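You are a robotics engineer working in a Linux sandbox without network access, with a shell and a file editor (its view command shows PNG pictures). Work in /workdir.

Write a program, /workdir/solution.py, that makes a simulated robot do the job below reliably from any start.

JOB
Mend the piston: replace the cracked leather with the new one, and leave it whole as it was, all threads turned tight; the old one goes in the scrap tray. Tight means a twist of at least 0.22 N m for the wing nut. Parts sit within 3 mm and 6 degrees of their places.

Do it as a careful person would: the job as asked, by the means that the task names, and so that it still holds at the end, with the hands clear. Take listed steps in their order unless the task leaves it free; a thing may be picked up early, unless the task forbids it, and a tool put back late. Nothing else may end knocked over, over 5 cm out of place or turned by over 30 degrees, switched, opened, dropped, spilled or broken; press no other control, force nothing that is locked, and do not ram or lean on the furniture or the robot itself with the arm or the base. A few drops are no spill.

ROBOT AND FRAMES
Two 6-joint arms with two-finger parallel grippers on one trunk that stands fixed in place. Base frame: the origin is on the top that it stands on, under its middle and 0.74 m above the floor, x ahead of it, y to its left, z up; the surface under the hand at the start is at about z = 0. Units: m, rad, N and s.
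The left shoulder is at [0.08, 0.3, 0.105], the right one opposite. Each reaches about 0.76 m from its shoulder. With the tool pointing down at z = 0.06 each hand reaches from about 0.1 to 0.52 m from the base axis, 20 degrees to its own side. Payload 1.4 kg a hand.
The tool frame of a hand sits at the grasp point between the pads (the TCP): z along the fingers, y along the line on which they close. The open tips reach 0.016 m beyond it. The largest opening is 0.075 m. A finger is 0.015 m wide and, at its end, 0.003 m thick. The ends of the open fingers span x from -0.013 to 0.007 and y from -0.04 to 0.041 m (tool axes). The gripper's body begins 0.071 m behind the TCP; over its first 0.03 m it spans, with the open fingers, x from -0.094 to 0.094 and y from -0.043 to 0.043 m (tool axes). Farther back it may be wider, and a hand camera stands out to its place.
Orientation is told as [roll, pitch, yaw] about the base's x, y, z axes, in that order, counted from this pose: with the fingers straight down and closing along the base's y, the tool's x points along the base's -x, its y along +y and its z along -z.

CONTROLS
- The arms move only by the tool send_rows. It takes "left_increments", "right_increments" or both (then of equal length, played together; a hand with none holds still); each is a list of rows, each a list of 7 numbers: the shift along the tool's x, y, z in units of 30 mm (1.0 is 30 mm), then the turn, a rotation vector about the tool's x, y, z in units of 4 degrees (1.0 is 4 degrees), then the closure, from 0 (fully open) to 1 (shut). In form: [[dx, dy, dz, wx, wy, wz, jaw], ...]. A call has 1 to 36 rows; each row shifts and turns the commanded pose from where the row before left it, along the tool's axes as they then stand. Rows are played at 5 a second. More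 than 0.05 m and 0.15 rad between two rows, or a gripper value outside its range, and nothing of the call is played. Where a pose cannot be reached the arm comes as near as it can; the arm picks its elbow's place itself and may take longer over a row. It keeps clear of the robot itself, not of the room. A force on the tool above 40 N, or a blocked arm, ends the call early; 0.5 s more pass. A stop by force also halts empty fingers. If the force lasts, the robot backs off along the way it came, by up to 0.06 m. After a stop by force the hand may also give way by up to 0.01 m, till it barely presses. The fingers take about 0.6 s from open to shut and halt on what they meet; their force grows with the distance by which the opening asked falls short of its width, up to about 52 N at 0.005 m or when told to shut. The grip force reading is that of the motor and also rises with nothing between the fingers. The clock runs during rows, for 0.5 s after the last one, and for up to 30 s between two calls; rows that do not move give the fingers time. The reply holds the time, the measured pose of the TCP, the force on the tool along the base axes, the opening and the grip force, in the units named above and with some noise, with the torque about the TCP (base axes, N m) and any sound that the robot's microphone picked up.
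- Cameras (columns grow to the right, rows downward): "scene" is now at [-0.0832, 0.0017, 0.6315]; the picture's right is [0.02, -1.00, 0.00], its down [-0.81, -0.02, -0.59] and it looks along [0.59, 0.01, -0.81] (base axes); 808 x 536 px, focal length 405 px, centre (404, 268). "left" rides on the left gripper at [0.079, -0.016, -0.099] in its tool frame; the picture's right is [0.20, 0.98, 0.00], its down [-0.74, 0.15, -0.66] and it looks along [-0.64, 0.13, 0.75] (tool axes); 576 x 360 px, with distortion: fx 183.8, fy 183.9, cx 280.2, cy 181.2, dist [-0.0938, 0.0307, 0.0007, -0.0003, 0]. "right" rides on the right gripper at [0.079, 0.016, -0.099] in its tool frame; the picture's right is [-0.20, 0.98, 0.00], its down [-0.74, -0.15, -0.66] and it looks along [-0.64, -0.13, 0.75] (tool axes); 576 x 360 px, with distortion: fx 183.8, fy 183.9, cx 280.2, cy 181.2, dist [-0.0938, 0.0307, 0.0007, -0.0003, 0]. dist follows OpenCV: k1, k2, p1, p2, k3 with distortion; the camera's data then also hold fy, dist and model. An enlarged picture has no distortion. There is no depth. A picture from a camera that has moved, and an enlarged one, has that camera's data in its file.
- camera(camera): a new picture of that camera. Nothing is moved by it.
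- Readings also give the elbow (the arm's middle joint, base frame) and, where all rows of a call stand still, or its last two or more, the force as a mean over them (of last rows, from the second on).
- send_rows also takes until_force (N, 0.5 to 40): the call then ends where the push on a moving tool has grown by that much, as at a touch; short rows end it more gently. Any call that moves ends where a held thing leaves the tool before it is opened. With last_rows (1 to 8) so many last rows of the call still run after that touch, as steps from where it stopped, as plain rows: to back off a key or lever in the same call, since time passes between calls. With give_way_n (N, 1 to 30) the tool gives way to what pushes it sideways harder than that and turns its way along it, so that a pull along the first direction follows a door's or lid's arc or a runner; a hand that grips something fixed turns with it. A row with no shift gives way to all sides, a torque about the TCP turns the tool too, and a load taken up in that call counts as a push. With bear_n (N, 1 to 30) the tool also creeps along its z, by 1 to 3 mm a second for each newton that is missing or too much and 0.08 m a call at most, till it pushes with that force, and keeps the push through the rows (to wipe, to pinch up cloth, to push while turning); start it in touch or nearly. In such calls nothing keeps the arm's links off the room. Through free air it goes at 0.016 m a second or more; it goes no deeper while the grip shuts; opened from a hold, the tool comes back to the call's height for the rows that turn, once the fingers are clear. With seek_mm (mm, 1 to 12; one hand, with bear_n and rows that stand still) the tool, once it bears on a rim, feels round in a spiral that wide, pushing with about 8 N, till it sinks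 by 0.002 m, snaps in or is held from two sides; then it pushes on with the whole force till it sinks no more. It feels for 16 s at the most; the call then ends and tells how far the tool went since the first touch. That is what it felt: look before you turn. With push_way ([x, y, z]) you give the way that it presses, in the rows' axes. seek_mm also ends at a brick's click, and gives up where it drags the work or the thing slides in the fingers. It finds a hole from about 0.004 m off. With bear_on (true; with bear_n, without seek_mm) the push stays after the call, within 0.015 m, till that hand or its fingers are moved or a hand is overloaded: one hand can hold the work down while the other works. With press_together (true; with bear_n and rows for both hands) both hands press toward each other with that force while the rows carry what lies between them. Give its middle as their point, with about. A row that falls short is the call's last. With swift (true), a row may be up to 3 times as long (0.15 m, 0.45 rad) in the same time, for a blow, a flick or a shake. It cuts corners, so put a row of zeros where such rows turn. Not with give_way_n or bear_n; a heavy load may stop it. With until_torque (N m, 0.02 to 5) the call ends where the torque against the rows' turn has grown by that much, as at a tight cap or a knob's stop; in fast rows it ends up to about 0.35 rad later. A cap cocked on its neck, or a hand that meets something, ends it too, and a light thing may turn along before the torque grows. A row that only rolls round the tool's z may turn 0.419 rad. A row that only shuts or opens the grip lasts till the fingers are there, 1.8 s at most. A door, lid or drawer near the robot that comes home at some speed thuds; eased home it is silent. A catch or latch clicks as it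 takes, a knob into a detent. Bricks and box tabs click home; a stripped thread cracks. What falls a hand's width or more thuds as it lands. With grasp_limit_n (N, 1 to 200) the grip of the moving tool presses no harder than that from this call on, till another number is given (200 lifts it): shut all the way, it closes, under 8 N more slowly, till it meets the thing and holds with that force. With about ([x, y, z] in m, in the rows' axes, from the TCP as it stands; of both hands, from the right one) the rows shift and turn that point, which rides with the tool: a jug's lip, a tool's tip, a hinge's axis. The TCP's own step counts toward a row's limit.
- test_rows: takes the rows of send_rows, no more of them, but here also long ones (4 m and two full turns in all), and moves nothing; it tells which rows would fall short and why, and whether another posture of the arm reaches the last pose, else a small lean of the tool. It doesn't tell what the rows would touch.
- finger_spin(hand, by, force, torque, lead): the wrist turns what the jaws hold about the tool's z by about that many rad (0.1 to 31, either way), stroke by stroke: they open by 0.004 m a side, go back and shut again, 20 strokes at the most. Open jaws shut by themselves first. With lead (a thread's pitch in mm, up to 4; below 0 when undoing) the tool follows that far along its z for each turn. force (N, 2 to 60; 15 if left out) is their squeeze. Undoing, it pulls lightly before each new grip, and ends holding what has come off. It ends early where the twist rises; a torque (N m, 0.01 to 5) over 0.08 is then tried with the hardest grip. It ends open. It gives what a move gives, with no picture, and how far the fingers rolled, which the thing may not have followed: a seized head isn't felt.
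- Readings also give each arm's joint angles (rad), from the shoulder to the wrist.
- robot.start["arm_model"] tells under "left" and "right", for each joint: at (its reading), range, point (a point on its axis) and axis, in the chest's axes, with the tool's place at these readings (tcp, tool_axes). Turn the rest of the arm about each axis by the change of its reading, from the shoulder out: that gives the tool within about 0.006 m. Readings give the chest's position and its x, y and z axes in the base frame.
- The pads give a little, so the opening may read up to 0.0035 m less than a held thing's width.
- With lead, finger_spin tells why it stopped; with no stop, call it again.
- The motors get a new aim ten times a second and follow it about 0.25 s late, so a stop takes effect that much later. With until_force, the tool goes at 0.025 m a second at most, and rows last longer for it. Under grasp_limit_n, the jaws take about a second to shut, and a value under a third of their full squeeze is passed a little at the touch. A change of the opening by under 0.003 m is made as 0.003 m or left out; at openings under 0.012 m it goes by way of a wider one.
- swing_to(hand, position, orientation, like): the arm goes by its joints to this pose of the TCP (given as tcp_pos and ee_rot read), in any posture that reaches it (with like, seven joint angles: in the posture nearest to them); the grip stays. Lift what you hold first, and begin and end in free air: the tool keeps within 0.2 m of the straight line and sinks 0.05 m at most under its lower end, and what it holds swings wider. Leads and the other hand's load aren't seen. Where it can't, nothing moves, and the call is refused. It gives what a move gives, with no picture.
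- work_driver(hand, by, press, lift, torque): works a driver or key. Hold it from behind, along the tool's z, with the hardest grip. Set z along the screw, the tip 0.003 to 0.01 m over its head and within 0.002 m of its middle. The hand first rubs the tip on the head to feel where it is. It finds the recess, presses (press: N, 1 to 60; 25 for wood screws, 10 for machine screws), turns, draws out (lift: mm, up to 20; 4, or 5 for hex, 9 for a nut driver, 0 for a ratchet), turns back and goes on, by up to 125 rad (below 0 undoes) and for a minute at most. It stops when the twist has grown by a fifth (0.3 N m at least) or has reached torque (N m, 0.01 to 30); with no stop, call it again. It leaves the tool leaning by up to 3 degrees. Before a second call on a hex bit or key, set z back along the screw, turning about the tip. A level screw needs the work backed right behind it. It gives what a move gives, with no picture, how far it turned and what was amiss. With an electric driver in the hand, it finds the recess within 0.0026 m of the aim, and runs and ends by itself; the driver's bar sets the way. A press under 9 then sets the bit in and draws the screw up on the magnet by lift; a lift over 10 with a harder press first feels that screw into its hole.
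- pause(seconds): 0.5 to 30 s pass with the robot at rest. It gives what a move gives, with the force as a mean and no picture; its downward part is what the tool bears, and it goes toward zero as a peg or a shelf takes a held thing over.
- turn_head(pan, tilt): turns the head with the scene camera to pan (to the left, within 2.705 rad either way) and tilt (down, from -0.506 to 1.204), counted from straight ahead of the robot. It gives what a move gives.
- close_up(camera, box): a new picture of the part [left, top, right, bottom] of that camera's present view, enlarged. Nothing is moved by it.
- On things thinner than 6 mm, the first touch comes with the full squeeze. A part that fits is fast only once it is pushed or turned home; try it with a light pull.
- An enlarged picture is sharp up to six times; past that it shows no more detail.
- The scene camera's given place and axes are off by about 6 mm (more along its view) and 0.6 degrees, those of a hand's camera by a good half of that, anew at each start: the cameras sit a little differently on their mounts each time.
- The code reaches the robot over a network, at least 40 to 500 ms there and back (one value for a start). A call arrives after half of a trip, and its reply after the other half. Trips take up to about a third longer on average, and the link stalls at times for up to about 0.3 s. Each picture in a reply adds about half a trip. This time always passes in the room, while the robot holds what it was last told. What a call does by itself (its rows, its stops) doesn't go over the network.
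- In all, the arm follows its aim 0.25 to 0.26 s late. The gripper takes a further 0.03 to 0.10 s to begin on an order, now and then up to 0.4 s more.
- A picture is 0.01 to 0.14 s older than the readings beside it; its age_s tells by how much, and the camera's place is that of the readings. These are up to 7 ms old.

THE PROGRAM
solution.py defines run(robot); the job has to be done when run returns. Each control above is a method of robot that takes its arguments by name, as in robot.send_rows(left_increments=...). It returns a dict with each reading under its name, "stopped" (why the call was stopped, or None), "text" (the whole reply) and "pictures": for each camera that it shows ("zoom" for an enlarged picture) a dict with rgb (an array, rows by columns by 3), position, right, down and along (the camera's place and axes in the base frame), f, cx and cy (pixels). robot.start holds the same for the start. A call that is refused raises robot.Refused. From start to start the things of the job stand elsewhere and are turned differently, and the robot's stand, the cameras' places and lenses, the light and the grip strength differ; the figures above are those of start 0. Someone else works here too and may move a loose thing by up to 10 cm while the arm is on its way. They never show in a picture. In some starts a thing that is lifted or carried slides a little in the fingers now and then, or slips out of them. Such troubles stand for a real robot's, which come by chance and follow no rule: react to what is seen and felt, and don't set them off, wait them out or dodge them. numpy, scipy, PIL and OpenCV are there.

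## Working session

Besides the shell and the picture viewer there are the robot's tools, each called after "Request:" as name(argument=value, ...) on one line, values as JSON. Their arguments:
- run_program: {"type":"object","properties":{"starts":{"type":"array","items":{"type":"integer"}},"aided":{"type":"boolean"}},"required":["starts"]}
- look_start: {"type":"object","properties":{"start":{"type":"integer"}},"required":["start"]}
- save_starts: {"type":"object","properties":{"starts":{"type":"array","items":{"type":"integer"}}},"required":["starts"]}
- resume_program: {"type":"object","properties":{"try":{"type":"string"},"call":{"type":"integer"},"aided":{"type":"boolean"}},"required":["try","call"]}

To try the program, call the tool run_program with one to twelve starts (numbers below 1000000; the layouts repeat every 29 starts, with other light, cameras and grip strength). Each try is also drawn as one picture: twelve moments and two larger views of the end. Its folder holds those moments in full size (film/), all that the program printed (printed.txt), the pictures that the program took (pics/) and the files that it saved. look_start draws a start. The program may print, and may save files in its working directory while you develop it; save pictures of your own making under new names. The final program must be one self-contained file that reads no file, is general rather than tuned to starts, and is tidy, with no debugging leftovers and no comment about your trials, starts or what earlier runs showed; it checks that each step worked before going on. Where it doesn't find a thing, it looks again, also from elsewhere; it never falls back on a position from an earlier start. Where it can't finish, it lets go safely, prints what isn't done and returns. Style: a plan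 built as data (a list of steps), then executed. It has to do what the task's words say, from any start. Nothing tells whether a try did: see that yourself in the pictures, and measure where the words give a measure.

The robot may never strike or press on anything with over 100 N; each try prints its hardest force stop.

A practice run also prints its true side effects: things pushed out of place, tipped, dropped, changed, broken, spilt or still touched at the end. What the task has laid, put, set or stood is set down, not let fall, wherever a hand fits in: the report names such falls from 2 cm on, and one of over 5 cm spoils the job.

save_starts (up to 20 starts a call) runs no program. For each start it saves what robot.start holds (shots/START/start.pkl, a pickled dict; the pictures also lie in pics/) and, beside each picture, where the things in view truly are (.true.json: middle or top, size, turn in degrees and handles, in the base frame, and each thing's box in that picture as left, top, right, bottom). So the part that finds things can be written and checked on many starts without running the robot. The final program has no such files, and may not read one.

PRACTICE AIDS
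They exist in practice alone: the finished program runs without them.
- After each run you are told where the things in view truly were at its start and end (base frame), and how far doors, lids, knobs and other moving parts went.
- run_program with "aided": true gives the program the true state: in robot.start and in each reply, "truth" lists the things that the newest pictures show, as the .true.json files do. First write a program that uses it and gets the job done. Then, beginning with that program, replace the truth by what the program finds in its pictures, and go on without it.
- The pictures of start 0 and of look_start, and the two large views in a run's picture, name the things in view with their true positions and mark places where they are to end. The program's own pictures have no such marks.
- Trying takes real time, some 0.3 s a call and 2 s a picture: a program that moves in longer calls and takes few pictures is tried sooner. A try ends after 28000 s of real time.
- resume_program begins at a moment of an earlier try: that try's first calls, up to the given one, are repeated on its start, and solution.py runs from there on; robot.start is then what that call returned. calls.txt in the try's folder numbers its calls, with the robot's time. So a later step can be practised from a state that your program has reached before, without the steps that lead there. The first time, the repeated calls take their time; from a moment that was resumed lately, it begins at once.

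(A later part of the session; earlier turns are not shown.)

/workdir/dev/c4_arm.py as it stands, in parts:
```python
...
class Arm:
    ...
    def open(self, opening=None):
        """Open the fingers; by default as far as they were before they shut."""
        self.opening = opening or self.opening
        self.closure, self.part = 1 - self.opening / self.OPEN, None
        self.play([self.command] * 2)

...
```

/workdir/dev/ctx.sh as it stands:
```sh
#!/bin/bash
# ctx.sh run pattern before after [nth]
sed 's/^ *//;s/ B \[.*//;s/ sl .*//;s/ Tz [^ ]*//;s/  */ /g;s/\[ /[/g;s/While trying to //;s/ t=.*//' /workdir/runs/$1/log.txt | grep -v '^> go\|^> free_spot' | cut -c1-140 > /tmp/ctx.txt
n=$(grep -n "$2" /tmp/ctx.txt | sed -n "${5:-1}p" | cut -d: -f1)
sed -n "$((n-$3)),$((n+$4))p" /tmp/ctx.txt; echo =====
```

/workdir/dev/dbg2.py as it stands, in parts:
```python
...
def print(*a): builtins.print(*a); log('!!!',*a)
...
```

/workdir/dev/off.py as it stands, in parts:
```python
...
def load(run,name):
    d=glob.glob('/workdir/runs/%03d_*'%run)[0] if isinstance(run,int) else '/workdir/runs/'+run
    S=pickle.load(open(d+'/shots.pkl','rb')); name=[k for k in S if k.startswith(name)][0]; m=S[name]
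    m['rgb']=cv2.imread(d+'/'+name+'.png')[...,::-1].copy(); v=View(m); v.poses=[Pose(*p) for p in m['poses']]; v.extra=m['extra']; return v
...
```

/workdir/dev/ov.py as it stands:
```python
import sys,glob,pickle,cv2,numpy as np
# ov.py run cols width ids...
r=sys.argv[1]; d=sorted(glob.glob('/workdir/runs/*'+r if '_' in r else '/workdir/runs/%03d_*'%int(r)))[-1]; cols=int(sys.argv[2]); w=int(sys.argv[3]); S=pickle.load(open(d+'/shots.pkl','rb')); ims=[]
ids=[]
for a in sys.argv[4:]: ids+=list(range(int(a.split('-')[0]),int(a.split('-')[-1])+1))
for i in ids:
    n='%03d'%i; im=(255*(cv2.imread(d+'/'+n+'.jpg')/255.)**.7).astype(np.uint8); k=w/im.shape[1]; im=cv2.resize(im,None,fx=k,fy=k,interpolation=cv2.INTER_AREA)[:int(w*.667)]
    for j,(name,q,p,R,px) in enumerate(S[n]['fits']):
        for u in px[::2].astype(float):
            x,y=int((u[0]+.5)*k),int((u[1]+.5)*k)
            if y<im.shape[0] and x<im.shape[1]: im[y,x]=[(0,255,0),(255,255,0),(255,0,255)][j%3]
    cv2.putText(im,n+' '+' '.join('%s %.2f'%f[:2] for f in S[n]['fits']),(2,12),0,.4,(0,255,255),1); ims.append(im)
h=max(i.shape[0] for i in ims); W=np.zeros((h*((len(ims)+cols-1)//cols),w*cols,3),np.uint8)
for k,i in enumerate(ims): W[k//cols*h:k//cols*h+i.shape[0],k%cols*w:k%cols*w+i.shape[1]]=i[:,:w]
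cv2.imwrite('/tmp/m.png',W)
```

```bash
cd /workdir/dev; ./ctx.sh 045_start140 "> start_nut" 0 75 | cut -c1-125
```

```text
> start_nut
> pick_up left wing nut .
mv l 16 P[161 106 84] err [-2.5 0.9 -1.6] 0.4 F [-0.1 -0.9 0.9] gap 51.7
see 169 nut 0.89 at [158.1 105.2 2.4] d [-0.3 -2.4 -4.5] ax [1. 0.8]
mv l 4 P[159 107 48] err [-0.1 1. 0.7] 0.4 F [0.2 0.5 1. ] gap 51.7
see 170 nut 0.79 at [158.6 103.7 2.7] d [0.7 1.3 0.5] ax [-1. -1.]
mv l 7 P[160 106 18] err [2.1 -0.7 0.6] 0.2 F [-1.2 -0.4 1.9] gap 51.7
see 171 nut 0.84 at [158.4 102.4 2.6] d [1.3 0.2 -0.1] ax [0.4 0.1]
mv l 1 P[159 105 17] err [1.4 0.7 0.5] 0.3 F [1.3 1.7 3.3] gap 51.5
see 172 nut 0.82 at [157.3 102.1 2.6] d [0.6 -1. -0. ] ax [-0. -0.]
mv l 1 P[158 104 17] err [2.3 1. 0.5] 0.4 F [1.6 1.3 4.7] gap 51.5
see 173 nut 0.81 at [157.3 102.2 2.6] d [-0. -0. 0.] ax [-0. 0.]
shut gap 22.8 37.4
mv l 7 P[158 105 53] err [-2.4 1. 0.3] 0.6 F [0.9 0.9 -1.6] gap 22.8
see 174 nut 0.81 at [157.5 102.1 37.6] d [0.2 2.9 -0.3] ax [-0.1 -0.3]
> align 0.2599
TEXT stopped in row 4 (left hand): the held thing left the tool; the commanded pose is now the measured one
!!! start the wing nut on its thread: the wing nut slipped from the fingers.
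> recover
> start_nut
> find wing nut
mv l 7 P[161 197 140] err [-1.1 -2.9 -0.1] 0.3 F [-0.4 -0.6 0. ] gap 51.8
see 176 nut 0.64 at [182.2 98.8 14.2] d [0.2 0.4 -1. ] ax [-1.8 -0.6]
see 177 nut 0.53 at [183. 99.8 15.1] d [2.5 2.3 -6.8] ax [1.8 -2.6]
see 178 nut 0.42 at [182.4 101.5 17.3] d [-2.8 -0.9 2.6] ax [-9.2 -5.5]
see 179 nut 0.30 at [174.1 87.4 6.7] d [13.6 15.9 -1.6] ax [-0.9 3.7]
< find P[182 99 14]
> rescue wing nut left
> pick_up left wing nut . 0.008
> pick_up left wing nut . 0.008
> pick_up left wing nut . 0.008
> pick_up left wing nut . 0.008
> pick_up left wing nut . 0.008
> pick_up left wing nut . 0.008
> pick_up right wing nut . 0.008
> pick_up right wing nut . 0.008
> pick_up right wing nut . 0.008
> pick_up right wing nut . 0.008
> pick_up right wing nut . 0.008
mv l 16 P[250 389 160] err [-0. -1.7 -1.4] 0.4 F [-0.5 -1.2 -0.9] gap 51.8
mv r 28 P[192 92 77] err [-3.1 4.9 5.8] 1.0 F [0.5 2.1 1. ] gap 71.7
see 180 nut 0.83 at [171. 75.7 20. ] d [-25.1 7.8 -0.7] ax [-2.5 1.2]
mv r 5 P[180 69 51] err [0.5 1.2 -1.7] 0.5 F [1. 3. 1.8] gap 71.7
see 181 nut 0.77 at [172.2 76.2 19. ] d [1.2 0. 1.2] ax [-0.4 1. ]
mv r 7 P[182 69 19] err [0.5 -2.1 -1.5] 0.4 F [-0.1 0.5 4.1] gap 71.7
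see 182 nut 0.70 at [174.8 75.7 18.5] d [1.3 0.8 2.2] ax [-0.5 -0.4]
mv r 1 P[184 69 18] err [-1.5 -1. -0.6] 0.3 F [-1.1 0.2 0.6] gap 71.8
see 183 nut 0.75 at [174.9 76. 18.4] d [0.3 -0.1 -0. ] ax [0. -0.2]
mv r 1 P[184 69 19] err [-0.8 -1.2 -0.6] 0.3 F [-1.3 -2.3 0.8] gap 71.8
see 184 nut 0.76 at [175. 75.9 18.4] d [-0. 0. 0.1] ax [0.4 -1.6]
shut gap 48.7 33.7
mv r 7 P[185 71 52] err [1.8 -0.3 -0.2] 0.3 F [0.4 -0.6 -0.9] gap 48.4
see 185 nut 0.78 at [177. 76.3 53.9] d [0.7 0.6 -0.6] ax [0.7 -0. ]
> park right left
< free_spot P[240 22 18]
mv r 8 P[240 22 53] err [-0.2 2. -2. ] 0.4 F [0. -2.1 -1.1] gap 48.4
see 186 nut 0.82 at [231.9 29.4 46.1] d [0. 1. 1.1] ax [-0.1 -0. ]
> set_down right P[239 23 17]
mv r 4 P[239 23 35] err [0.2 -1. -2.1] 0.1 F [-0.1 0.5 0.4] gap 48.4
mv r 1 P[239 23 32] err [0.1 -1. 1.1] 0.1 F [-0.1 -1.4 1. ] gap 48.4
mv r 1 P[239 23 29] err [1.4 2.3 -1.3] 0.9 F [0.7 -1.2 0. ] gap 48.4
mv r 1 P[239 23 26] err [-0.3 -4.9 -0.6] 1.0 F [-0.6 0.6 -0.2] gap 48.4
mv r 2 P[239 23 23] err [1. 0.9 -0.7] 0.7 F [-0.5 -2.2 -0.1] gap 48.4
mv r 1 P[239 23 20] err [0.9 -0.1 2. ] 0.1 F [-0.6 -2.1 -1.1] gap 48.4
mv r 2 P[239 23 17] err [1.6 -0.4 3.2] 0.4 F [1.2 0.3 2. ] gap 48.4
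mv r 1 P[240 22 20] err [1.3 -0.4 -0.2] 0.3 F [-1.1 -1.5 -0.3] gap 48.4
mv r 5 P[242 22 69] err [0.3 -2. 0.7] 0.5 F [-0.6 0.4 -0.9] gap 71.5
see 187 nut 0.38 at [240.2 23.6 15.2] d [1.4 0.3 7. ] ax [-1. -2.5]
> find wing nut
mv r 23 P[250 -389 160] err [2. -0.6 0.5] 1.0 F [1.5 0.1 1.9] gap 71.5
mv l 17 P[186 103 140] err [-2.9 -1.7 2. ] 1.3 F [1.3 -0.5 1. ] gap 51.8
see 189 nut 0.80 at [248.3 44.3 15.9] d [-0.3 1.1 -3. ] ax [3.7 -0.4]
see 190 nut 0.58 at [249.7 42.9 13.6] d [-0.2 0.4 0.9] ax [-4.5 -2.3]
see 191 nut 0.51 at [246.1 46.7 20.2] d [-1.3 -0.4 2.6] ax [-11.3 -5.7]
see 192 nut 0.57 at [247. 45.9 18.7] d [-1.1 1.3 -2.4] ax [3.1 -5.8]
< find P[248 44 16]
=====
```

```bash
cd /workdir/dev; grep -c OK /tmp/f1.txt /tmp/f2.txt; grep -hv " OK " /tmp/f1.txt /tmp/f2.txt | sed 's/t [0-9]* calls.*0, 0) //' | cut -c1-260
```

```text
/tmp/f1.txt:23
/tmp/f2.txt:24
33 FAIL ['moved wing nut', 'fall collar 162', 'slip collar', 'moved collar'] ['fit the valve disc: the valve disc slipped from the fingers.', 'fit the collar: the collar slipped from the fingers.', 'fit the collar: the collar is nowhere to be seen.']
35 FAIL ['slip wing nut', 'lies 180', 'fall wing nut 35', 'slip wing nut'] ['fit the collar: the collar is not where it was expected.', 'start the wing nut on its thread: the wing nut cannot be got into the hand.', 'start the wing nut on its thread: the wing n
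41 FAIL ['moved wing nut', 'fall valve weight 15', 'slip valve weight', 'slip valve weight'] ['fit the valve seat: the valve seat slipped from the fingers.', 'fit the valve weight: the valve weight slipped from the fingers.', 'fit the valve weight: the valve w
44 FAIL ['fall cracked leather 121', 'slip cracked leather', 'moved valve disc', 'moved valve disc'] ['fit the valve disc: the valve disc is not where it was expected.', 'fit the collar: the collar is not where it was expected.', 'fit the collar: no free way f
47 FAIL ['fall cracked leather 171', 'slip cracked leather', 'moved collar', 'moved wing nut'] ['set the valve weight aside: the valve weight slipped from the fingers.', 'set the valve seat aside: the valve seat slipped from the fingers.', 'set the valve seat 
48 FAIL ['moved valve weight', 'lies 86', 'fall valve seat 26', 'slip valve seat'] ['set the valve seat aside: the cracked leather slipped from the fingers.', 'fit the valve seat: the valve seat slipped from the fingers.', 'fit the valve seat: the valve seat i
49 FAIL ['slip cracked leather', 'moved valve weight', 'moved wing nut', 'moved collar'] ['fit the valve weight: the valve weight is not where it was expected.', 'fit the collar: the collar is not where it was expected.', 'fit the collar: no free way for the a
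50 FAIL ['slip valve seat', 'lies 90', 'fall valve disc 177', 'slip valve disc'] ['fit the valve seat: the valve seat slipped from the fingers.', 'fit the valve disc: the valve disc is not where it was expected.', 'fit the valve disc: the valve disc slipped fr
51 FAIL ['fall new leather 31', 'slip new leather', 'fall new leather 56', 'slip new leather'] ['put the cracked leather in the scrap tray: the cracked leather slipped from the fingers.', 'fit the new leather: the new leather slipped from the fingers.', 'fit t
52 FAIL ['slip new leather', 'lies 90', 'fall valve disc 166', 'slip valve disc'] ['fit the valve seat: the valve seat is not where it was expected.', 'fit the valve disc: the valve disc slipped from the fingers.', 'fit the valve disc: the valve disc is nowher
54 FAIL ['moved wing nut', 'lies 90', 'fall valve disc 180', 'slip valve disc'] ['fit the valve disc: the valve disc slipped from the fingers.', 'fit the valve disc: the valve disc is out of reach.']
55 FAIL ['moved valve disc', 'lies 86', 'fall valve seat 35', 'slip valve seat'] ['fit the valve seat: the valve seat slipped from the fingers.', 'fit the valve disc: the valve disc is not where it was expected.', 'fit the valve disc: no free way for the arm.'
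56 FAIL t 1349 calls 363 pics 349 cpu 47 (0.015, 'leaflet') 0 ['moved wing nut', 'moved collar', 'moved collar', 'moved collar'] ['set the valve weight aside: the valve weight slipped from the fingers.', 'set the valve weight aside: the valve weight is nowhere
57 FAIL ['moved collar', 'lies 180', 'fall collar 162', 'slip collar'] ['fit the valve disc: the valve disc slipped from the fingers.', 'fit the collar: the collar is not where it was expected.', 'fit the collar: the collar slipped from the fingers.', 'fit the
59 FAIL ['lies 180', 'fall valve seat 217', 'slip valve seat', 'moved wing nut'] ['set the valve weight aside: the valve weight slipped from the fingers.', 'pull the cracked leather off the valve seat: the valve seat in the cracked leather slipped from the fin
60 FAIL ['slip wing nut', 'moved valve seat', 'fall valve seat 173', 'slip valve seat'] ['fit the valve seat: the valve seat slipped from the fingers.', 'start the wing nut on its thread: the wing nut is out of reach.']
61 FAIL ['moved valve disc', 'moved wing nut', 'fall new leather 32', 'slip new leather'] ['fit the new leather: the new leather slipped from the fingers.', 'fit the valve disc: the valve disc is not where it was expected.', 'fit the valve disc: no free way fo
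63 FAIL ['slip valve disc', 'moved collar', 'moved valve disc', 'moved valve disc'] ['set the valve disc aside: the valve disc slipped from the fingers.', 'fit the valve disc: the valve disc slipped from the fingers.', 'fit the valve disc: the valve disc is no
65 FAIL t 1302 calls 327 pics 338 cpu 38 (0.022, 'piston') 0 ['lies 180', 'fall wing nut 26', 'slip wing nut'] ['unscrew the wing nut and set it aside: the wing nut slipped from the fingers.', 'unscrew the wing nut and set it aside: the wing nut is nowhere to 
66 FAIL ['fall new leather 187', 'slip new leather', 'fall new leather 53', 'slip new leather'] ['fit the new leather: the new leather slipped from the fingers.', 'fit the valve seat: the valve seat is out of reach.']
68 FAIL t 1399 calls 408 pics 368 cpu 37 (0.023, 'piston') 0 ['lies 180', 'fall valve disc 153', 'slip valve disc', 'moved valve disc'] ['unscrew the wing nut and set it aside: the wing nut is not seen on the rod.', 'set the valve disc aside: the valve disc sl
70 FAIL ['moved valve weight', 'lies 90', 'fall collar 115', 'slip collar'] ['fit the valve weight: the valve weight is not where it was expected.', 'fit the collar: the collar slipped from the fingers.', 'fit the collar: no free way for the arm.']
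71 FAIL ['slip valve seat', 'lies 180', 'fall cracked leather 140', 'slip cracked leather'] ['set the valve seat aside: the valve seat slipped from the fingers.', 'put the cracked leather in the scrap tray: the cracked leather slipped from the fingers.', 'put 
72 FAIL ['moved valve weight', 'lies 180', 'fall wing nut 34', 'slip wing nut'] ['fit the collar: the collar is not where it was expected.', 'start the wing nut on its thread: the wing nut is not where it was expected.', 'start the wing nut on its thread: the 
73 FAIL ['slip valve disc', 'slip valve disc', 'fall valve disc 13', 'slip valve disc'] ['fit the new leather: the new leather is not where it was expected.', 'fit the valve disc: the valve disc cannot be got into the hand.', 'fit the valve disc: the valve dis
75 FAIL ['lies 86', 'fall valve seat 35', 'slip valve seat', 'moved collar'] ['set the valve seat aside: the valve seat slipped from the fingers.', 'fit the valve seat: the valve seat is out of reach.']
77 FAIL ['fall wing nut 18', 'slip wing nut', 'fall wing nut 15', 'slip wing nut'] ['fit the collar: the collar is not where it was expected.', 'start the wing nut on its thread: the wing nut cannot be got into the hand.', 'start the wing nut on its thread: th
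78 FAIL ['lies 86', 'fall valve seat 167', 'slip valve seat'] ['fit the valve seat: the valve seat slipped from the fingers.', 'fit the valve seat: the valve seat is out of reach.']
79 FAIL t 1413 calls 375 pics 337 cpu 41 (0.01, 'leaflet') 0 ['lies 180', 'fall wing nut 160', 'slip wing nut'] ['unscrew the wing nut and set it aside: the wing nut slipped from the fingers.', 'unscrew the wing nut and set it aside: the wing nut is nowhere to
80 FAIL ['fall valve seat 25', 'slip valve seat', 'slip cracked leather', 'moved collar'] ['put the cracked leather in the scrap tray: the cracked leather slipped from the fingers.', 'fit the valve disc: the valve disc is not where it was expected.', 'fit the 
81 FAIL ['moved valve seat', 'lies 86', 'fall valve seat 179', 'slip valve seat'] ['fit the valve seat: the valve seat is not where it was expected.', 'fit the valve seat: the valve seat slipped from the fingers.', 'fit the valve seat: the valve seat is nowher
82 FAIL ['fall valve disc 174', 'slip valve disc', 'moved collar', 'moved collar'] ['set the valve disc aside: the valve disc slipped from the fingers.', 'fit the valve disc: the valve disc slipped from the fingers.', 'fit the valve disc: the valve disc is now
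83 FAIL ['slip new leather', 'moved wing nut', 'fall new leather 21', 'slip new leather'] ['fit the new leather: the new leather slipped from the fingers.', 'fit the collar: the collar is not where it was expected.', 'fit the collar: no free way for the arm.']
84 FAIL ['slip valve weight', 'lies 117', 'fall valve weight 27', 'slip valve weight'] ['fit the valve disc: the valve disc is not where it was expected.', 'fit the valve weight: the valve weight slipped from the fingers.', 'fit the valve weight: the valve wei
85 FAIL ['moved wing nut', 'lies 86', 'fall valve seat 191', 'slip valve seat'] ['set the valve seat aside: the valve seat slipped from the fingers.', 'fit the valve seat: the valve seat is out of reach.']
4 FAIL t 698 calls 310 pics 154 cpu 32 (0.015, 'piston') 0 ['fall valve disc 172', 'slip valve disc', 'fall wing nut 177', 'slip wing nut'] ['fit the collar: the collar is not where it was expected.', 'start the wing nut on its thread: the wing nut is not wher
5 FAIL t 717 calls 247 pics 137 cpu 30 (0.022, 'piston') 0 ['slip valve seat', 'moved valve seat', 'fall cracked leather 22', 'slip cracked leather'] ['pull the cracked leather off the valve seat: the valve seat in the cracked leather slipped from the fingers.
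6 FAIL t 1640 calls 528 pics 378 cpu 59 (0.023, 'piston') 0 ['fall valve disc 174', 'slip valve disc', 'moved valve weight', 'moved valve weight'] ['fit the valve seat: the valve seat slipped from the fingers.', 'fit the valve disc: the valve disc slipped from
13 FAIL t 1927 calls 593 pics 448 cpu 71 (0.023, 'piston') 0 ['slip valve seat', 'moved wing nut', 'fall valve disc 163', 'slip valve disc'] ['fit the valve seat: the valve seat slipped from the fingers.', 'fit the valve disc: the valve disc slipped from the f
23 FAIL t 626 calls 275 pics 118 cpu 26 (0.021, 'piston') 0 ['moved valve weight', 'fall new leather 177', 'slip new leather', 'moved collar'] ['fit the new leather: the new leather slipped from the fingers.', 'fit the valve weight: the valve weight is not whe
```

```bash
cd /workdir/dev; ./ctx.sh 045_start140 "> start_nut" 0 200 | sed -n '77,175p' | grep -v "^> pick_up\|^mv r 1 \|^mv l 1 " | cut -c1-110; python3 ov.py 045_start140 5 320 176 180 184 185 186 187 189 193-200
```

```text
> rescue wing nut left
mv l 8 P[260 35 78] err [0.7 -2.2 -0.8] 0.9 F [-1.6 2.4 -0.5] gap 71.8
see 193 nut 0.83 at [247.7 42.6 21.5] d [-1.6 4.9 -2.9] ax [-0.8 -0.5]
mv l 4 P[259 33 52] err [0.7 -1.7 -0.6] 0.4 F [-0.1 0.3 0.4] gap 71.8
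see 194 nut 0.74 at [246.4 40.4 21.7] d [-2.5 -0.6 0.2] ax [-0.3 -0.1]
mv l 6 P[257 31 22] err [-0.5 1.9 -0.5] 0.2 F [0.8 -0.5 0.5] gap 71.8
see 195 nut 0.72 at [246.4 38.8 22. ] d [-1.2 0.9 0.7] ax [0.2 0.1]
see 196 nut 0.70 at [246.3 38.7 22.2] d [-0.1 0.2 -0.2] ax [-0. -0.1]
shut gap 48.6 37.3
mv l 7 P[258 29 58] err [-0.9 0.5 -2.8] 0.2 F [-1.1 1.2 -1.7] gap 48.6
see 197 nut 0.65 at [245.4 39. 55.8] d [-0.2 1.1 -0.8] ax [3.1 -1.1]
see 197 nut 0.65 at [245.3 39. 55.8] d [-0.1 16.3 13.1] ax [2.7 -52.7]
> park left left
< free_spot P[300 320 20]
mv l 41 P[300 320 55] err [0. -0.7 -2.4] 0.6 F [0.2 -0.7 0.4] gap 48.6
see 198 nut 0.72 at [300.2 330.2 42.1] d [1.7 -2.3 1.1] ax [1.6 1.8]
> set_down left P[298 320 23]
mv l 3 P[298 320 41] err [-0.9 2.1 -1.3] 0.6 F [0.6 -0.8 1.2] gap 48.6
mv l 2 P[298 320 14] err [0.4 -1.3 3.4] 0.7 F [-0.1 0.2 4.2] gap 48.4
mv l 2 P[298 320 11] err [0.9 -1.4 5.3] 0.8 F [-0.2 0.5 5.2] gap 48.4
mv l 2 P[298 320 8] err [1.2 -1.7 8. ] 0.8 F [-0.4 1.3 9.6] gap 48.7
mv l 5 P[304 319 66] err [0. -1.4 2. ] 0.4 F [0. 0.7 -0.5] gap 71.5
see 199 nut 0.29 at [293.9 329.5 9.6] d [-5. 4.1 -1.3] ax [-0.4 -0.5]
> find wing nut
mv l 14 P[216 364 140] err [0.9 -1.5 1.5] 0.6 F [0.8 0.3 -1.8] gap 71.5
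see 201 nut 0.76 at [286.5 331. 8.4] d [0. 0.1 0.4] ax [2.7 -2.2]
see 202 nut 0.69 at [287.6 330.2 6.7] d [-2.1 2.6 -6.2] ax [-3.7 14.9]
see 203 nut 0.45 at [387.6 396.6 41.9] d [-39.5 25.8 -1.3] ax [-2. -0.5]
see 204 nut 0.38 at [245.9 160.8 -7.6] d [11.1 -2.7 -0.3] ax [2. 1.4]
< find P[287 331 8]
> rescue wing nut left
mv l 31 P[290 317 73] err [1.5 0.9 -1. ] 0.5 F [0.5 0.8 1.1] gap 71.5
see 205 nut 0.69 at [289.1 327. 10.4] d [2. 2.9 3.7] ax [-0.8 0.8]
mv l 4 P[292 313 43] err [-0.6 0.2 0.6] 0.8 F [-0.6 0.2 1.9] gap 71.5
see 206 nut 0.75 at [291.4 325.7 12. ] d [1.5 2.4 1.3] ax [0.6 -0.2]
mv l 6 P[295 312 17] err [-1.8 -0.3 0.1] 0.1 F [0.3 0. 1.7] gap 71.5
see 207 nut 0.67 at [293. 325.9 11.9] d [1.5 -0.2 0.2] ax [0.2 0. ]
see 208 nut 0.74 at [293.2 325.8 12.1] d [0.2 0.2 0. ] ax [-0.4 0.2]
shut gap 48.4 33.2
mv l 7 P[297 311 52] err [-1.3 -0.8 -3.2] 0.7 F [-0.9 0.5 -2.5] gap 48.4
see 209 nut 0.74 at [292. 325.2 44.3] d [0.1 0.4 -0.1] ax [1.1 -0.3]
> park left left
< free_spot P[301 322 23]
mv l 8 P[301 322 58] err [0.2 2.4 -0.3] 0.7 F [-0.6 -1.3 0.4] gap 48.4
see 210 nut 0.76 at [298.6 333.6 44.9] d [0.3 -1. -0.5] ax [-0. 0.]
> set_down left P[300 321 25]
mv l 4 P[300 321 43] err [0.4 0.9 -1.6] 0.3 F [-0.6 0.5 0.1] gap 48.4
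mv l 5 P[300 320 75] err [-0.8 -0.6 -1.7] 0.4 F [-0.1 -1.2 -1. ] gap 72.4
see 211 nut 0.31 at [300.2 318.1 7.7] d [-0.2 -8. 8.6] ax [-3.2 2.6]
> find wing nut
mv l 25 P[215 364 140] err [2.7 -2. -0.1] 0.5 F [-0.9 1. 1.3] gap 72.4
see 213 nut 0.54 at [437.4 266.5 12.4] d [0.1 0.4 0. ] ax [3.2 -0.5]
see 214 nut 0.51 at [313.3 174.5 -0. ] d [5.3 -2.2 -0.1] ax [-2.6 -2.3]
see 215 nut 0.47 at [491.9 398.3 -36.2] d [20.1 -9.6 2.5] ax [-2.8 -0.1]
see 216 nut 0.37 at [252.1 165.1 -19.4] d [-1.2 1.9 0.1] ax [3.2 1.1]
see 218 nut 0.38 at [292.3 168.6 43.1] d [-6.3 -6.4 9.3] ax [0.1 0.2]
see 219 nut 0.31 at [418. 461.5 31.8] d [39.6 15.8 -46.3] ax [-2.3 -5.9]
see 220 nut 0.39 at [67.2 -332.1 45. ] d [-3.7 10.2 -0.5] ax [1.7 3.3]
mv l 10 P[250 389 160] err [-1. -0. -1.6] 0.6 F [-0.8 -1.6 -1.1] gap 72.4
see 222 nut 0.42 at [329.7 177.3 14.4] d [0.6 -6. -6.1] ax [0.7 -2.2]
see 223 nut 0.46 at [52.7 325.4 53.2] d [-10.2 -4. 0. ] ax [-0.8 3.8]
see 224 nut 0.45 at [68.5 -339.8 35.7] d [2.6 -20.3 0.9] ax [2.3 3.3]
see 225 nut 0.42 at [60.5 516.5 -54.1] d [-20.6 -45.9 0.7] ax [-0.5 1.5]
see 227 nut 0.85 at [291.1 329. 9.5] d [0.3 -0.2 -0.2] ax [0.2 -0.5]
see 228 nut 0.56 at [344.2 186.3 -97.7] d [-33.8 -90.5 0.3] ax [-0.7 0.4]
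see 229 nut 0.39 at [279.1 321.3 29.8] d [-11.4 16.7 -0.1] ax [1.6 2.2]
see 230 nut 0.36 at [354.2 215.6 -22.3] d [18.9 -22.9 2.3] ax [-0.7 -0.8]
< find P[289 328 12]
> rescue wing nut left
```

View /tmp/m.png

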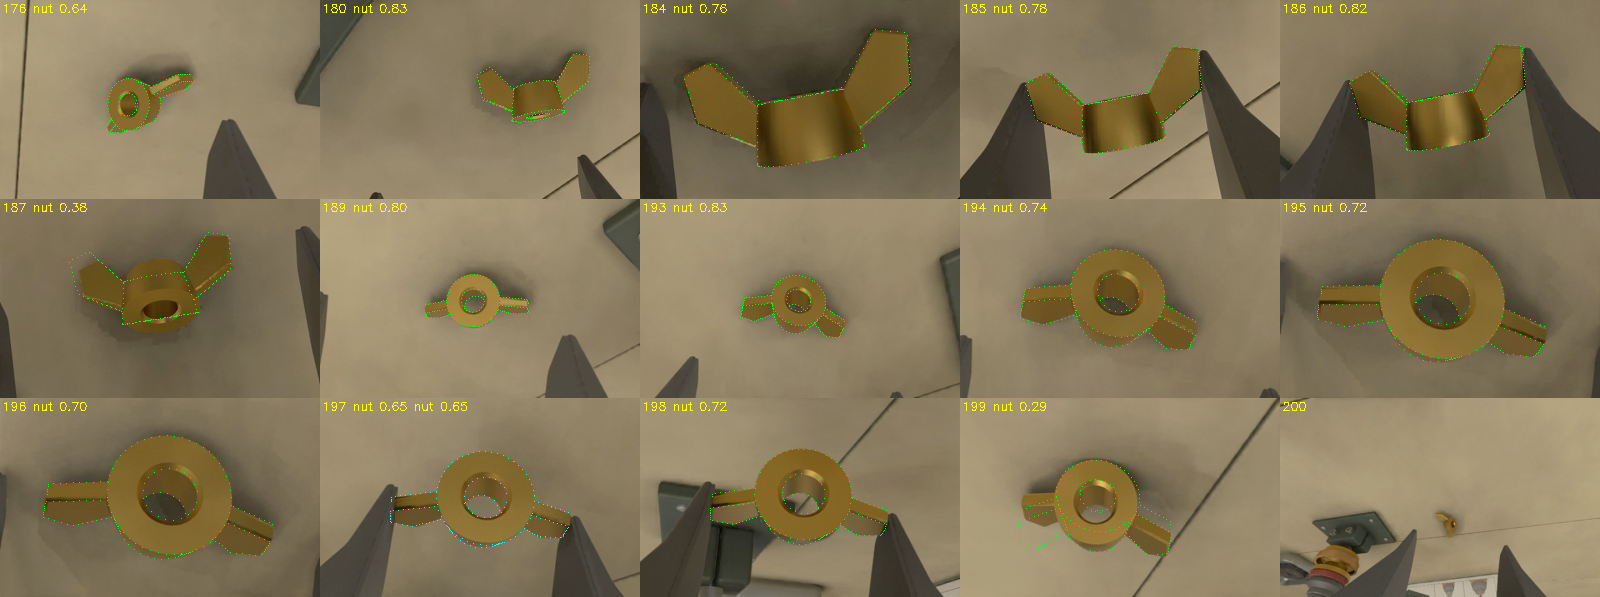

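```bash
cd /workdir/dev; cat > ax.py <<'E'
import sys,pickle,numpy as np
S=pickle.load(open('/workdir/runs/%s/shots.pkl'%sys.argv[1],'rb')); last=None
for n in range(int(sys.argv[2]),int(sys.argv[3])):
    for name,q,p,R,_ in S.get('%03d'%n,{'fits':[]})['fits'][:1]:
        if q>.6 and name==sys.argv[4]:
            a=R[:,2]; print(n,'%.2f z%.0f fall %.0f az %.0f |'%(q,p[2]*1e3,np.degrees(np.arccos(a[2])),np.degrees(np.arctan2(a[1],a[0]))),end=' ')
E
python3 ax.py 045_start140 175 300 nut; echo; ./ctx.sh 045_start140 "> start_nut" 0 400 | sed -n '176,400p' | grep -v "^> pick_up\|^mv r 1 \|^mv l 1 \|^see.*nut 0.[2345]" | cut -c1-110 | head -50
```

```text
176 0.64 z14 fall 127 az -34 | 180 0.83 z20 fall 126 az -37 | 181 0.77 z19 fall 125 az -37 | 182 0.70 z19 fall 125 az -37 | 183 0.75 z18 fall 125 az -37 | 184 0.76 z18 fall 127 az -37 | 185 0.78 z54 fall 127 az -36 | 186 0.82 z46 fall 90 az -43 | 189 0.80 z16 fall 127 az -39 | 193 0.83 z21 fall 127 az -40 | 194 0.74 z22 fall 127 az -40 | 195 0.72 z22 fall 127 az -40 | 196 0.70 z22 fall 127 az -40 | 197 0.65 z56 fall 128 az -36 | 198 0.72 z42 fall 89 az -81 | 201 0.76 z8 fall 105 az -77 | 202 0.69 z7 fall 107 az -75 | 205 0.69 z10 fall 105 az -78 | 206 0.75 z12 fall 105 az -78 | 207 0.67 z12 fall 105 az -77 | 208 0.74 z12 fall 105 az -78 | 209 0.74 z44 fall 105 az -77 | 210 0.76 z45 fall 69 az -80 | 227 0.85 z9 fall 103 az -87 | 231 0.85 z11 fall 105 az -90 | 232 0.81 z11 fall 104 az -90 | 233 0.76 z12 fall 104 az -90 | 234 0.76 z46 fall 105 az -92 | 235 0.78 z45 fall 68 az -90 | 238 0.76 z11 fall 127 az -63 | 
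mv l 17 P[290 313 77] err [-0.8 1. -1.5] 0.2 F [-0.1 1.6 1. ] gap 72.4
see 231 nut 0.85 at [299.2 321.9 10.6] d [9.3 1.8 6.3] ax [-2.8 -2.1]
mv l 4 P[299 308 43] err [-0.2 1.6 2.7] 0.2 F [0.7 0.7 1.1] gap 72.4
see 232 nut 0.81 at [301. 321.8 11.2] d [-1.1 -1.6 0. ] ax [0.2 -0.2]
mv l 6 P[301 308 16] err [0.5 -0.1 -0.6] 0.3 F [0.3 1.2 1.3] gap 72.4
see 233 nut 0.76 at [302.6 321.6 11.6] d [-1.5 -0.9 0. ] ax [-0. -0.]
shut gap 47.7 33.4
mv l 7 P[301 307 51] err [-0.9 -1.3 -0.8] 0.4 F [-0.2 0.8 -1.3] gap 47.7
see 234 nut 0.76 at [301.6 320.7 46. ] d [0.2 -0.1 -0.4] ax [0.8 0.5]
> park left left
< free_spot P[299 322 23]
mv l 8 P[299 322 58] err [0.5 0.9 -0.7] 0.6 F [-1.2 -2.2 -0.7] gap 47.7
see 235 nut 0.78 at [300.2 331.7 44.6] d [-0. 1. -0.1] ax [0.1 -0.1]
> set_down left P[299 322 24]
mv l 4 P[299 322 42] err [-1. 1.1 -1.5] 0.3 F [-0.4 0.7 0.9] gap 47.7
TEXT stopped in row 2 (left hand): the held thing left the tool; the commanded pose is now the measured one
!!! start the wing nut on its thread: stopped in row 2 (left hand): the held thing left the tool; the commande
> recover
mv l 5 P[300 322 60] err [-1.2 0.9 0.7] 1.1 F [-0.3 -0.7 -1.8] gap 71.7
> start_nut
> find wing nut
mv l 26 P[218 359 140] err [-0.3 -0.3 0.4] 0.7 F [0.3 -0.7 0.3] gap 71.7
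see 238 nut 0.76 at [296.4 291.6 11.1] d [-2.8 3.3 -12.4] ax [-9.9 1. ]
< find P[296 292 11]
> rescue wing nut left
!!! start the wing nut on its thread: the wing nut is out of reach.
> recover
> start_nut
> rescue wing nut left
!!! start the wing nut on its thread: the wing nut is out of reach.
> recover
> start_nut
> rescue wing nut left
!!! start the wing nut on its thread: the wing nut is out of reach.
> recover
> start_nut
> rescue wing nut left
!!! start the wing nut on its thread: the wing nut is out of reach.
> recover
> withdraw
mv l 10 P[250 389 160] err [0.9 0.5 -0.9] 0.1 F [-1.2 -0.3 -1.2] gap 71.7
!!! Not done: start the wing nut on its thread; turn the wing nut tight; take the hands clear.
END
=====
```

```bash
cd /workdir/dev; python3 ax.py 045_start143 15 260 nut | cut -c1-2600; echo; ./ctx.sh 045_start143 "passed its limit" 34 14 | grep -v "^> pick_up"| cut -c1-120
```

```text
36 0.75 z34 fall 0 az -13 | 38 0.81 z9 fall 3 az 132 | 39 0.60 z9 fall 4 az 143 | 151 0.79 z6 fall 3 az 117 | 152 0.77 z7 fall 3 az 130 | 153 0.79 z7 fall 2 az 116 | 154 0.79 z8 fall 3 az 116 | 155 0.77 z44 fall 3 az 116 | 157 0.77 z25 fall 122 az -67 | 161 0.76 z17 fall 122 az -68 | 162 0.75 z17 fall 122 az -68 | 163 0.68 z18 fall 122 az -68 | 165 0.78 z21 fall 101 az -66 | 166 0.75 z21 fall 101 az -66 | 169 0.82 z13 fall 101 az -67 | 170 0.73 z15 fall 101 az -67 | 171 0.70 z15 fall 101 az -67 | 173 0.69 z20 fall 101 az -43 | 177 0.82 z13 fall 102 az -44 | 178 0.70 z14 fall 101 az -44 | 179 0.63 z14 fall 101 az -44 | 180 0.68 z48 fall 102 az -43 | 181 0.67 z41 fall 45 az -86 | 184 0.81 z7 fall 2 az -139 | 188 0.91 z6 fall 3 az -152 | 189 0.85 z7 fall 3 az -150 | 190 0.79 z7 fall 3 az -150 | 191 0.74 z41 fall 2 az -143 | 192 0.89 z185 fall 2 az 159 | 193 0.83 z167 fall 3 az 146 |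 194 0.86 z164 fall 3 az 135 | 195 0.85 z164 fall 3 az 145 | 196 0.86 z164 fall 3 az 136 | 197 0.84 z165 fall 3 az 136 | 198 0.91 z159 fall 3 az 148 | 199 0.82 z159 fall 2 az 159 | 200 0.86 z158 fall 2 az 161 | 

mv l 12 P[154 78 87] err [1.1 0.6 3.1] 0.9 F [-0.8 1.3 -0.7] gap 71.6
see 161 nut 0.76 at [137.9 96.7 16.8] d [-8.2 -9. 1.1] ax [-1.2 0.2]
mv l 5 P[145 79 47] err [0.6 2.1 0.4] 0.4 F [0.6 0.3 -0.2] gap 71.6
see 162 nut 0.75 at [135.3 97.4 17.4] d [-1.8 -1.2 -1.7] ax [-0.3 0.1]
mv l 7 P[143 79 17] err [0.6 0.6 1.1] 0.6 F [3.3 -3.1 5.1] gap 71.4
see 163 nut 0.68 at [134.3 97.7 17.6] d [-0.8 -0.2 -0.6] ax [0.2 0.1]
shut gap 48.6 35.1
TEXT stopped in row 6 (left hand): the held thing left the tool; the commanded pose is now the measured one
!!! start the wing nut on its thread: stopped in row 6 (left hand): the held thing left the tool; the commanded pose is 
> recover
mv l 3 P[142 79 62] err [1.5 -3.8 -2.4] 0.3 F [0.8 0.3 -0.7] gap 72.2
> start_nut
> find wing nut
mv l 10 P[157 168 140] err [1.9 -1.9 -2.8] 0.6 F [0.3 -1.4 0.5] gap 72.2
see 165 nut 0.78 at [147.6 95.9 20.5] d [0.2 1.6 -1.9] ax [0.7 0.3]
see 166 nut 0.75 at [147.6 96. 20.7] d [-1.5 -4. 3.7] ax [-8.3 -0.2]
see 167 nut 0.46 at [148.6 98. 25.6] d [-0.5 -1.7 1.1] ax [-0.2 4.7]
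see 168 nut 0.38 at [147.2 96.3 23.6] d [-4. -2. 5.4] ax [-4.2 3.2]
< find P[148 96 21]
> rescue wing nut left
mv l 10 P[156 76 84] err [1.9 -2.4 2.8] 0.9 F [-0.9 2.1 -0.9] gap 72.2
see 169 nut 0.82 at [140.4 99.6 12.8] d [-3.3 -9.6 -4.6] ax [-0.7 -0.1]
mv l 5 P[149 80 44] err [-2.5 2.2 -0.6] 0.5 F [0.7 0.2 0.8] gap 72.2
see 170 nut 0.73 at [138.2 99.9 14.9] d [-2.6 0.4 -1.5] ax [-0.1 0.6]
mv l 5 P[147 80 20] err [-1.2 -0. -0.8] 0.2 F [0.2 -0.7 -0.1] gap 72.2
see 171 nut 0.70 at [137.3 100.3 14.6] d [-0.6 -0.5 -0.7] ax [-0. -0.]
shut gap 48.0 36.4
TEXT stopped in row 2 (left hand): the force on the tool passed its limit at 40 N (the readings are from after the stop)
!!! start the wing nut on its thread: stopped in row 2 (left hand): the force on the tool passed its limit at 40 N (the 
> recover
mv l 6 P[146 81 62] err [0.5 -1.6 -3.6] 0.2 F [0.9 0.7 -0.5] gap 71.8
> start_nut
> find wing nut
mv l 10 P[159 169 140] err [0.8 2.8 -1.7] 0.6 F [0.2 -1.5 0.7] gap 71.8
see 173 nut 0.69 at [146.4 115.9 20.3] d [2.8 3.8 -3.2] ax [1.5 0.3]
see 174 nut 0.37 at [146.4 104.8 7.3] d [-6.4 -5.9 9. ] ax [1.7 6.3]
see 175 nut 0.30 at [137.3 92.5 -20.6] d [-0.9 -4.2 1.7] ax [-1.5 6.4]
see 176 nut 0.39 at [259.2 -62.7 12.2] d [0.1 -0.4 0. ] ax [0.1 0.2]
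< find P[146 116 20]
> rescue wing nut left
=====
```

```bash
cd /workdir/dev; for r in 131 132 140; do ./ctx.sh 045_start$r "not seen in the hand" 9 7 | cut -c1-105; done
```

```text
see 072 new 0.84 at [228.8 21.1 5.2] d [-1.6 -7.6 4.8] ax [1. 2.7]
mv l 4 P[224 -5 41] err [1.1 1.3 1.1] 0.6 F [-0.8 -0.6 1.6] gap 23.9
see 073 new 0.64 at [228.1 21.4 5.3] d [-0.8 0.3 0.1] ax [0.1 -0. ]
mv l 4 P[223 -4 25] err [-0.4 -1. -0.3] 0.5 F [-1.5 -0.8 1.7] gap 23.9
see 074 new 0.61 at [227.4 21.9 5.3] d [-0.7 0.4 0.1] ax [0.1 0. ]
shut gap 4.0 51.1
mv l 7 P[224 -3 60] err [0.6 -0.5 -0.1] 0.1 F [-0.8 0.2 -1. ] gap 4.0
see 075 new 0.42 at [223.5 19.4 43.3] d [-4.6 -1.9 3. ] ax [-1.4 -0.7]
see 075 new 0.38 at [229.6 28.3 44.6] d [-0.5 6.7 6. ] ax [57.1 0.9]
!!! fit the new leather: the new leather is not seen in the hand.
> recover
> fit new leather
> park left left
< free_spot P[230 -4 18]
mv l 6 P[230 -4 53] err [-0.5 0.9 -1.1] 0.4 F [-0.3 -1.6 -0.3] gap 4.0
see 076 new 0.45 at [238. 20.8 35.4] d [-1.4 -0.5 1.4] ax [-1.9 -1.5]
see 076 new 0.56 at [237.8 20.8 35.3] d [-5. -0.6 7.6] ax [51.4 -1.6]
=====
see 074 new 0.84 at [172.5 103.4 -0.3] d [10.8 3. -0.6] ax [-0.7 -1.7]
mv l 6 P[149 117 36] err [-2.1 0. -0.8] 0.7 F [0.9 -0.1 1. ] gap 23.9
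see 075 new 0.69 at [172.4 101.3 -0. ] d [-0.2 -2.1 0.4] ax [-0.2 -0.1]
mv l 4 P[149 115 19] err [-0.5 -0.5 0.3] 0.4 F [1.1 1.3 0.6] gap 23.9
see 076 new 0.66 at [172.5 100.3 -0.2] d [0.2 -1. -0.1] ax [-0. 0.1]
shut gap 3.9 50.9
mv l 7 P[149 113 54] err [-0. 0. -1.] 0.3 F [0.6 0.1 -1.2] gap 3.9
see 077 new 0.44 at [170.9 101.8 34.6] d [-0.9 -2. 0.8] ax [-0.4 -2.1]
see 077 new 0.26 at [172.1 94.4 32.1] d [-5.5 1.5 -1.5] ax [50.5 -1.4]
!!! fit the new leather: the new leather is not seen in the hand.
> recover
mv l 2 P[150 113 62] err [-0. 0.5 -1.2] 0.2 F [0.7 0. -1.5] gap 3.9
> fit new leather
> park left left
< free_spot P[322 1 19]
mv l 15 P[322 1 54] err [-1. 0.6 3. ] 0.6 F [-1.9 2. -0.2] gap 3.9
see 078 new 0.55 at [335.8 21.2 38.2] d [-3.3 -1. 0.4] ax [-0.4 -1. ]
=====
see 086 new 0.66 at [389.8 80.8 -2.1] d [0.7 -0.4 0.1] ax [0. -0.1]
mv l 1 P[415 91 16] err [-1.9 -0.2 0.6] 0.5 F [-2.9 0.5 2. ] gap 24.4
see 087 new 0.67 at [389.9 80.9 -2. ] d [0. 0.1 0.1] ax [-0. 0.]
mv l 1 P[415 91 16] err [1.1 -1.3 0.8] 0.4 F [-0.6 -0.7 1.3] gap 24.4
see 088 new 0.67 at [389.8 80.8 -2.3] d [-0.1 -0.1 -0.2] ax [-0. 0.]
shut gap 3.9 33.9
mv l 7 P[416 90 52] err [3. -0. -2.] 0.3 F [-0.4 -0.2 -0.8] gap 3.9
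see 089 new 0.30 at [397.3 83.3 33.6] d [-1.9 4.9 3. ] ax [1.7 1.7]
see 089 new 0.33 at [395.8 81.7 28.5] d [-8.7 3.2 5.6] ax [54.3 0.4]
!!! fit the new leather: the new leather is not seen in the hand.
> recover
mv l 2 P[419 90 62] err [2.8 -0.2 -1.3] 0.1 F [-0.8 -0.1 -2. ] gap 3.9
> fit new leather
> park left left
< free_spot P[426 69 20]
mv l 4 P[426 69 55] err [-0.5 -0.8 -3.1] 0.4 F [0.2 0.2 1.2] gap 3.9
see 090 new 0.45 at [402.6 59.5 34. ] d [0.4 3.1 2. ] ax [1.6 4.1]
=====
```

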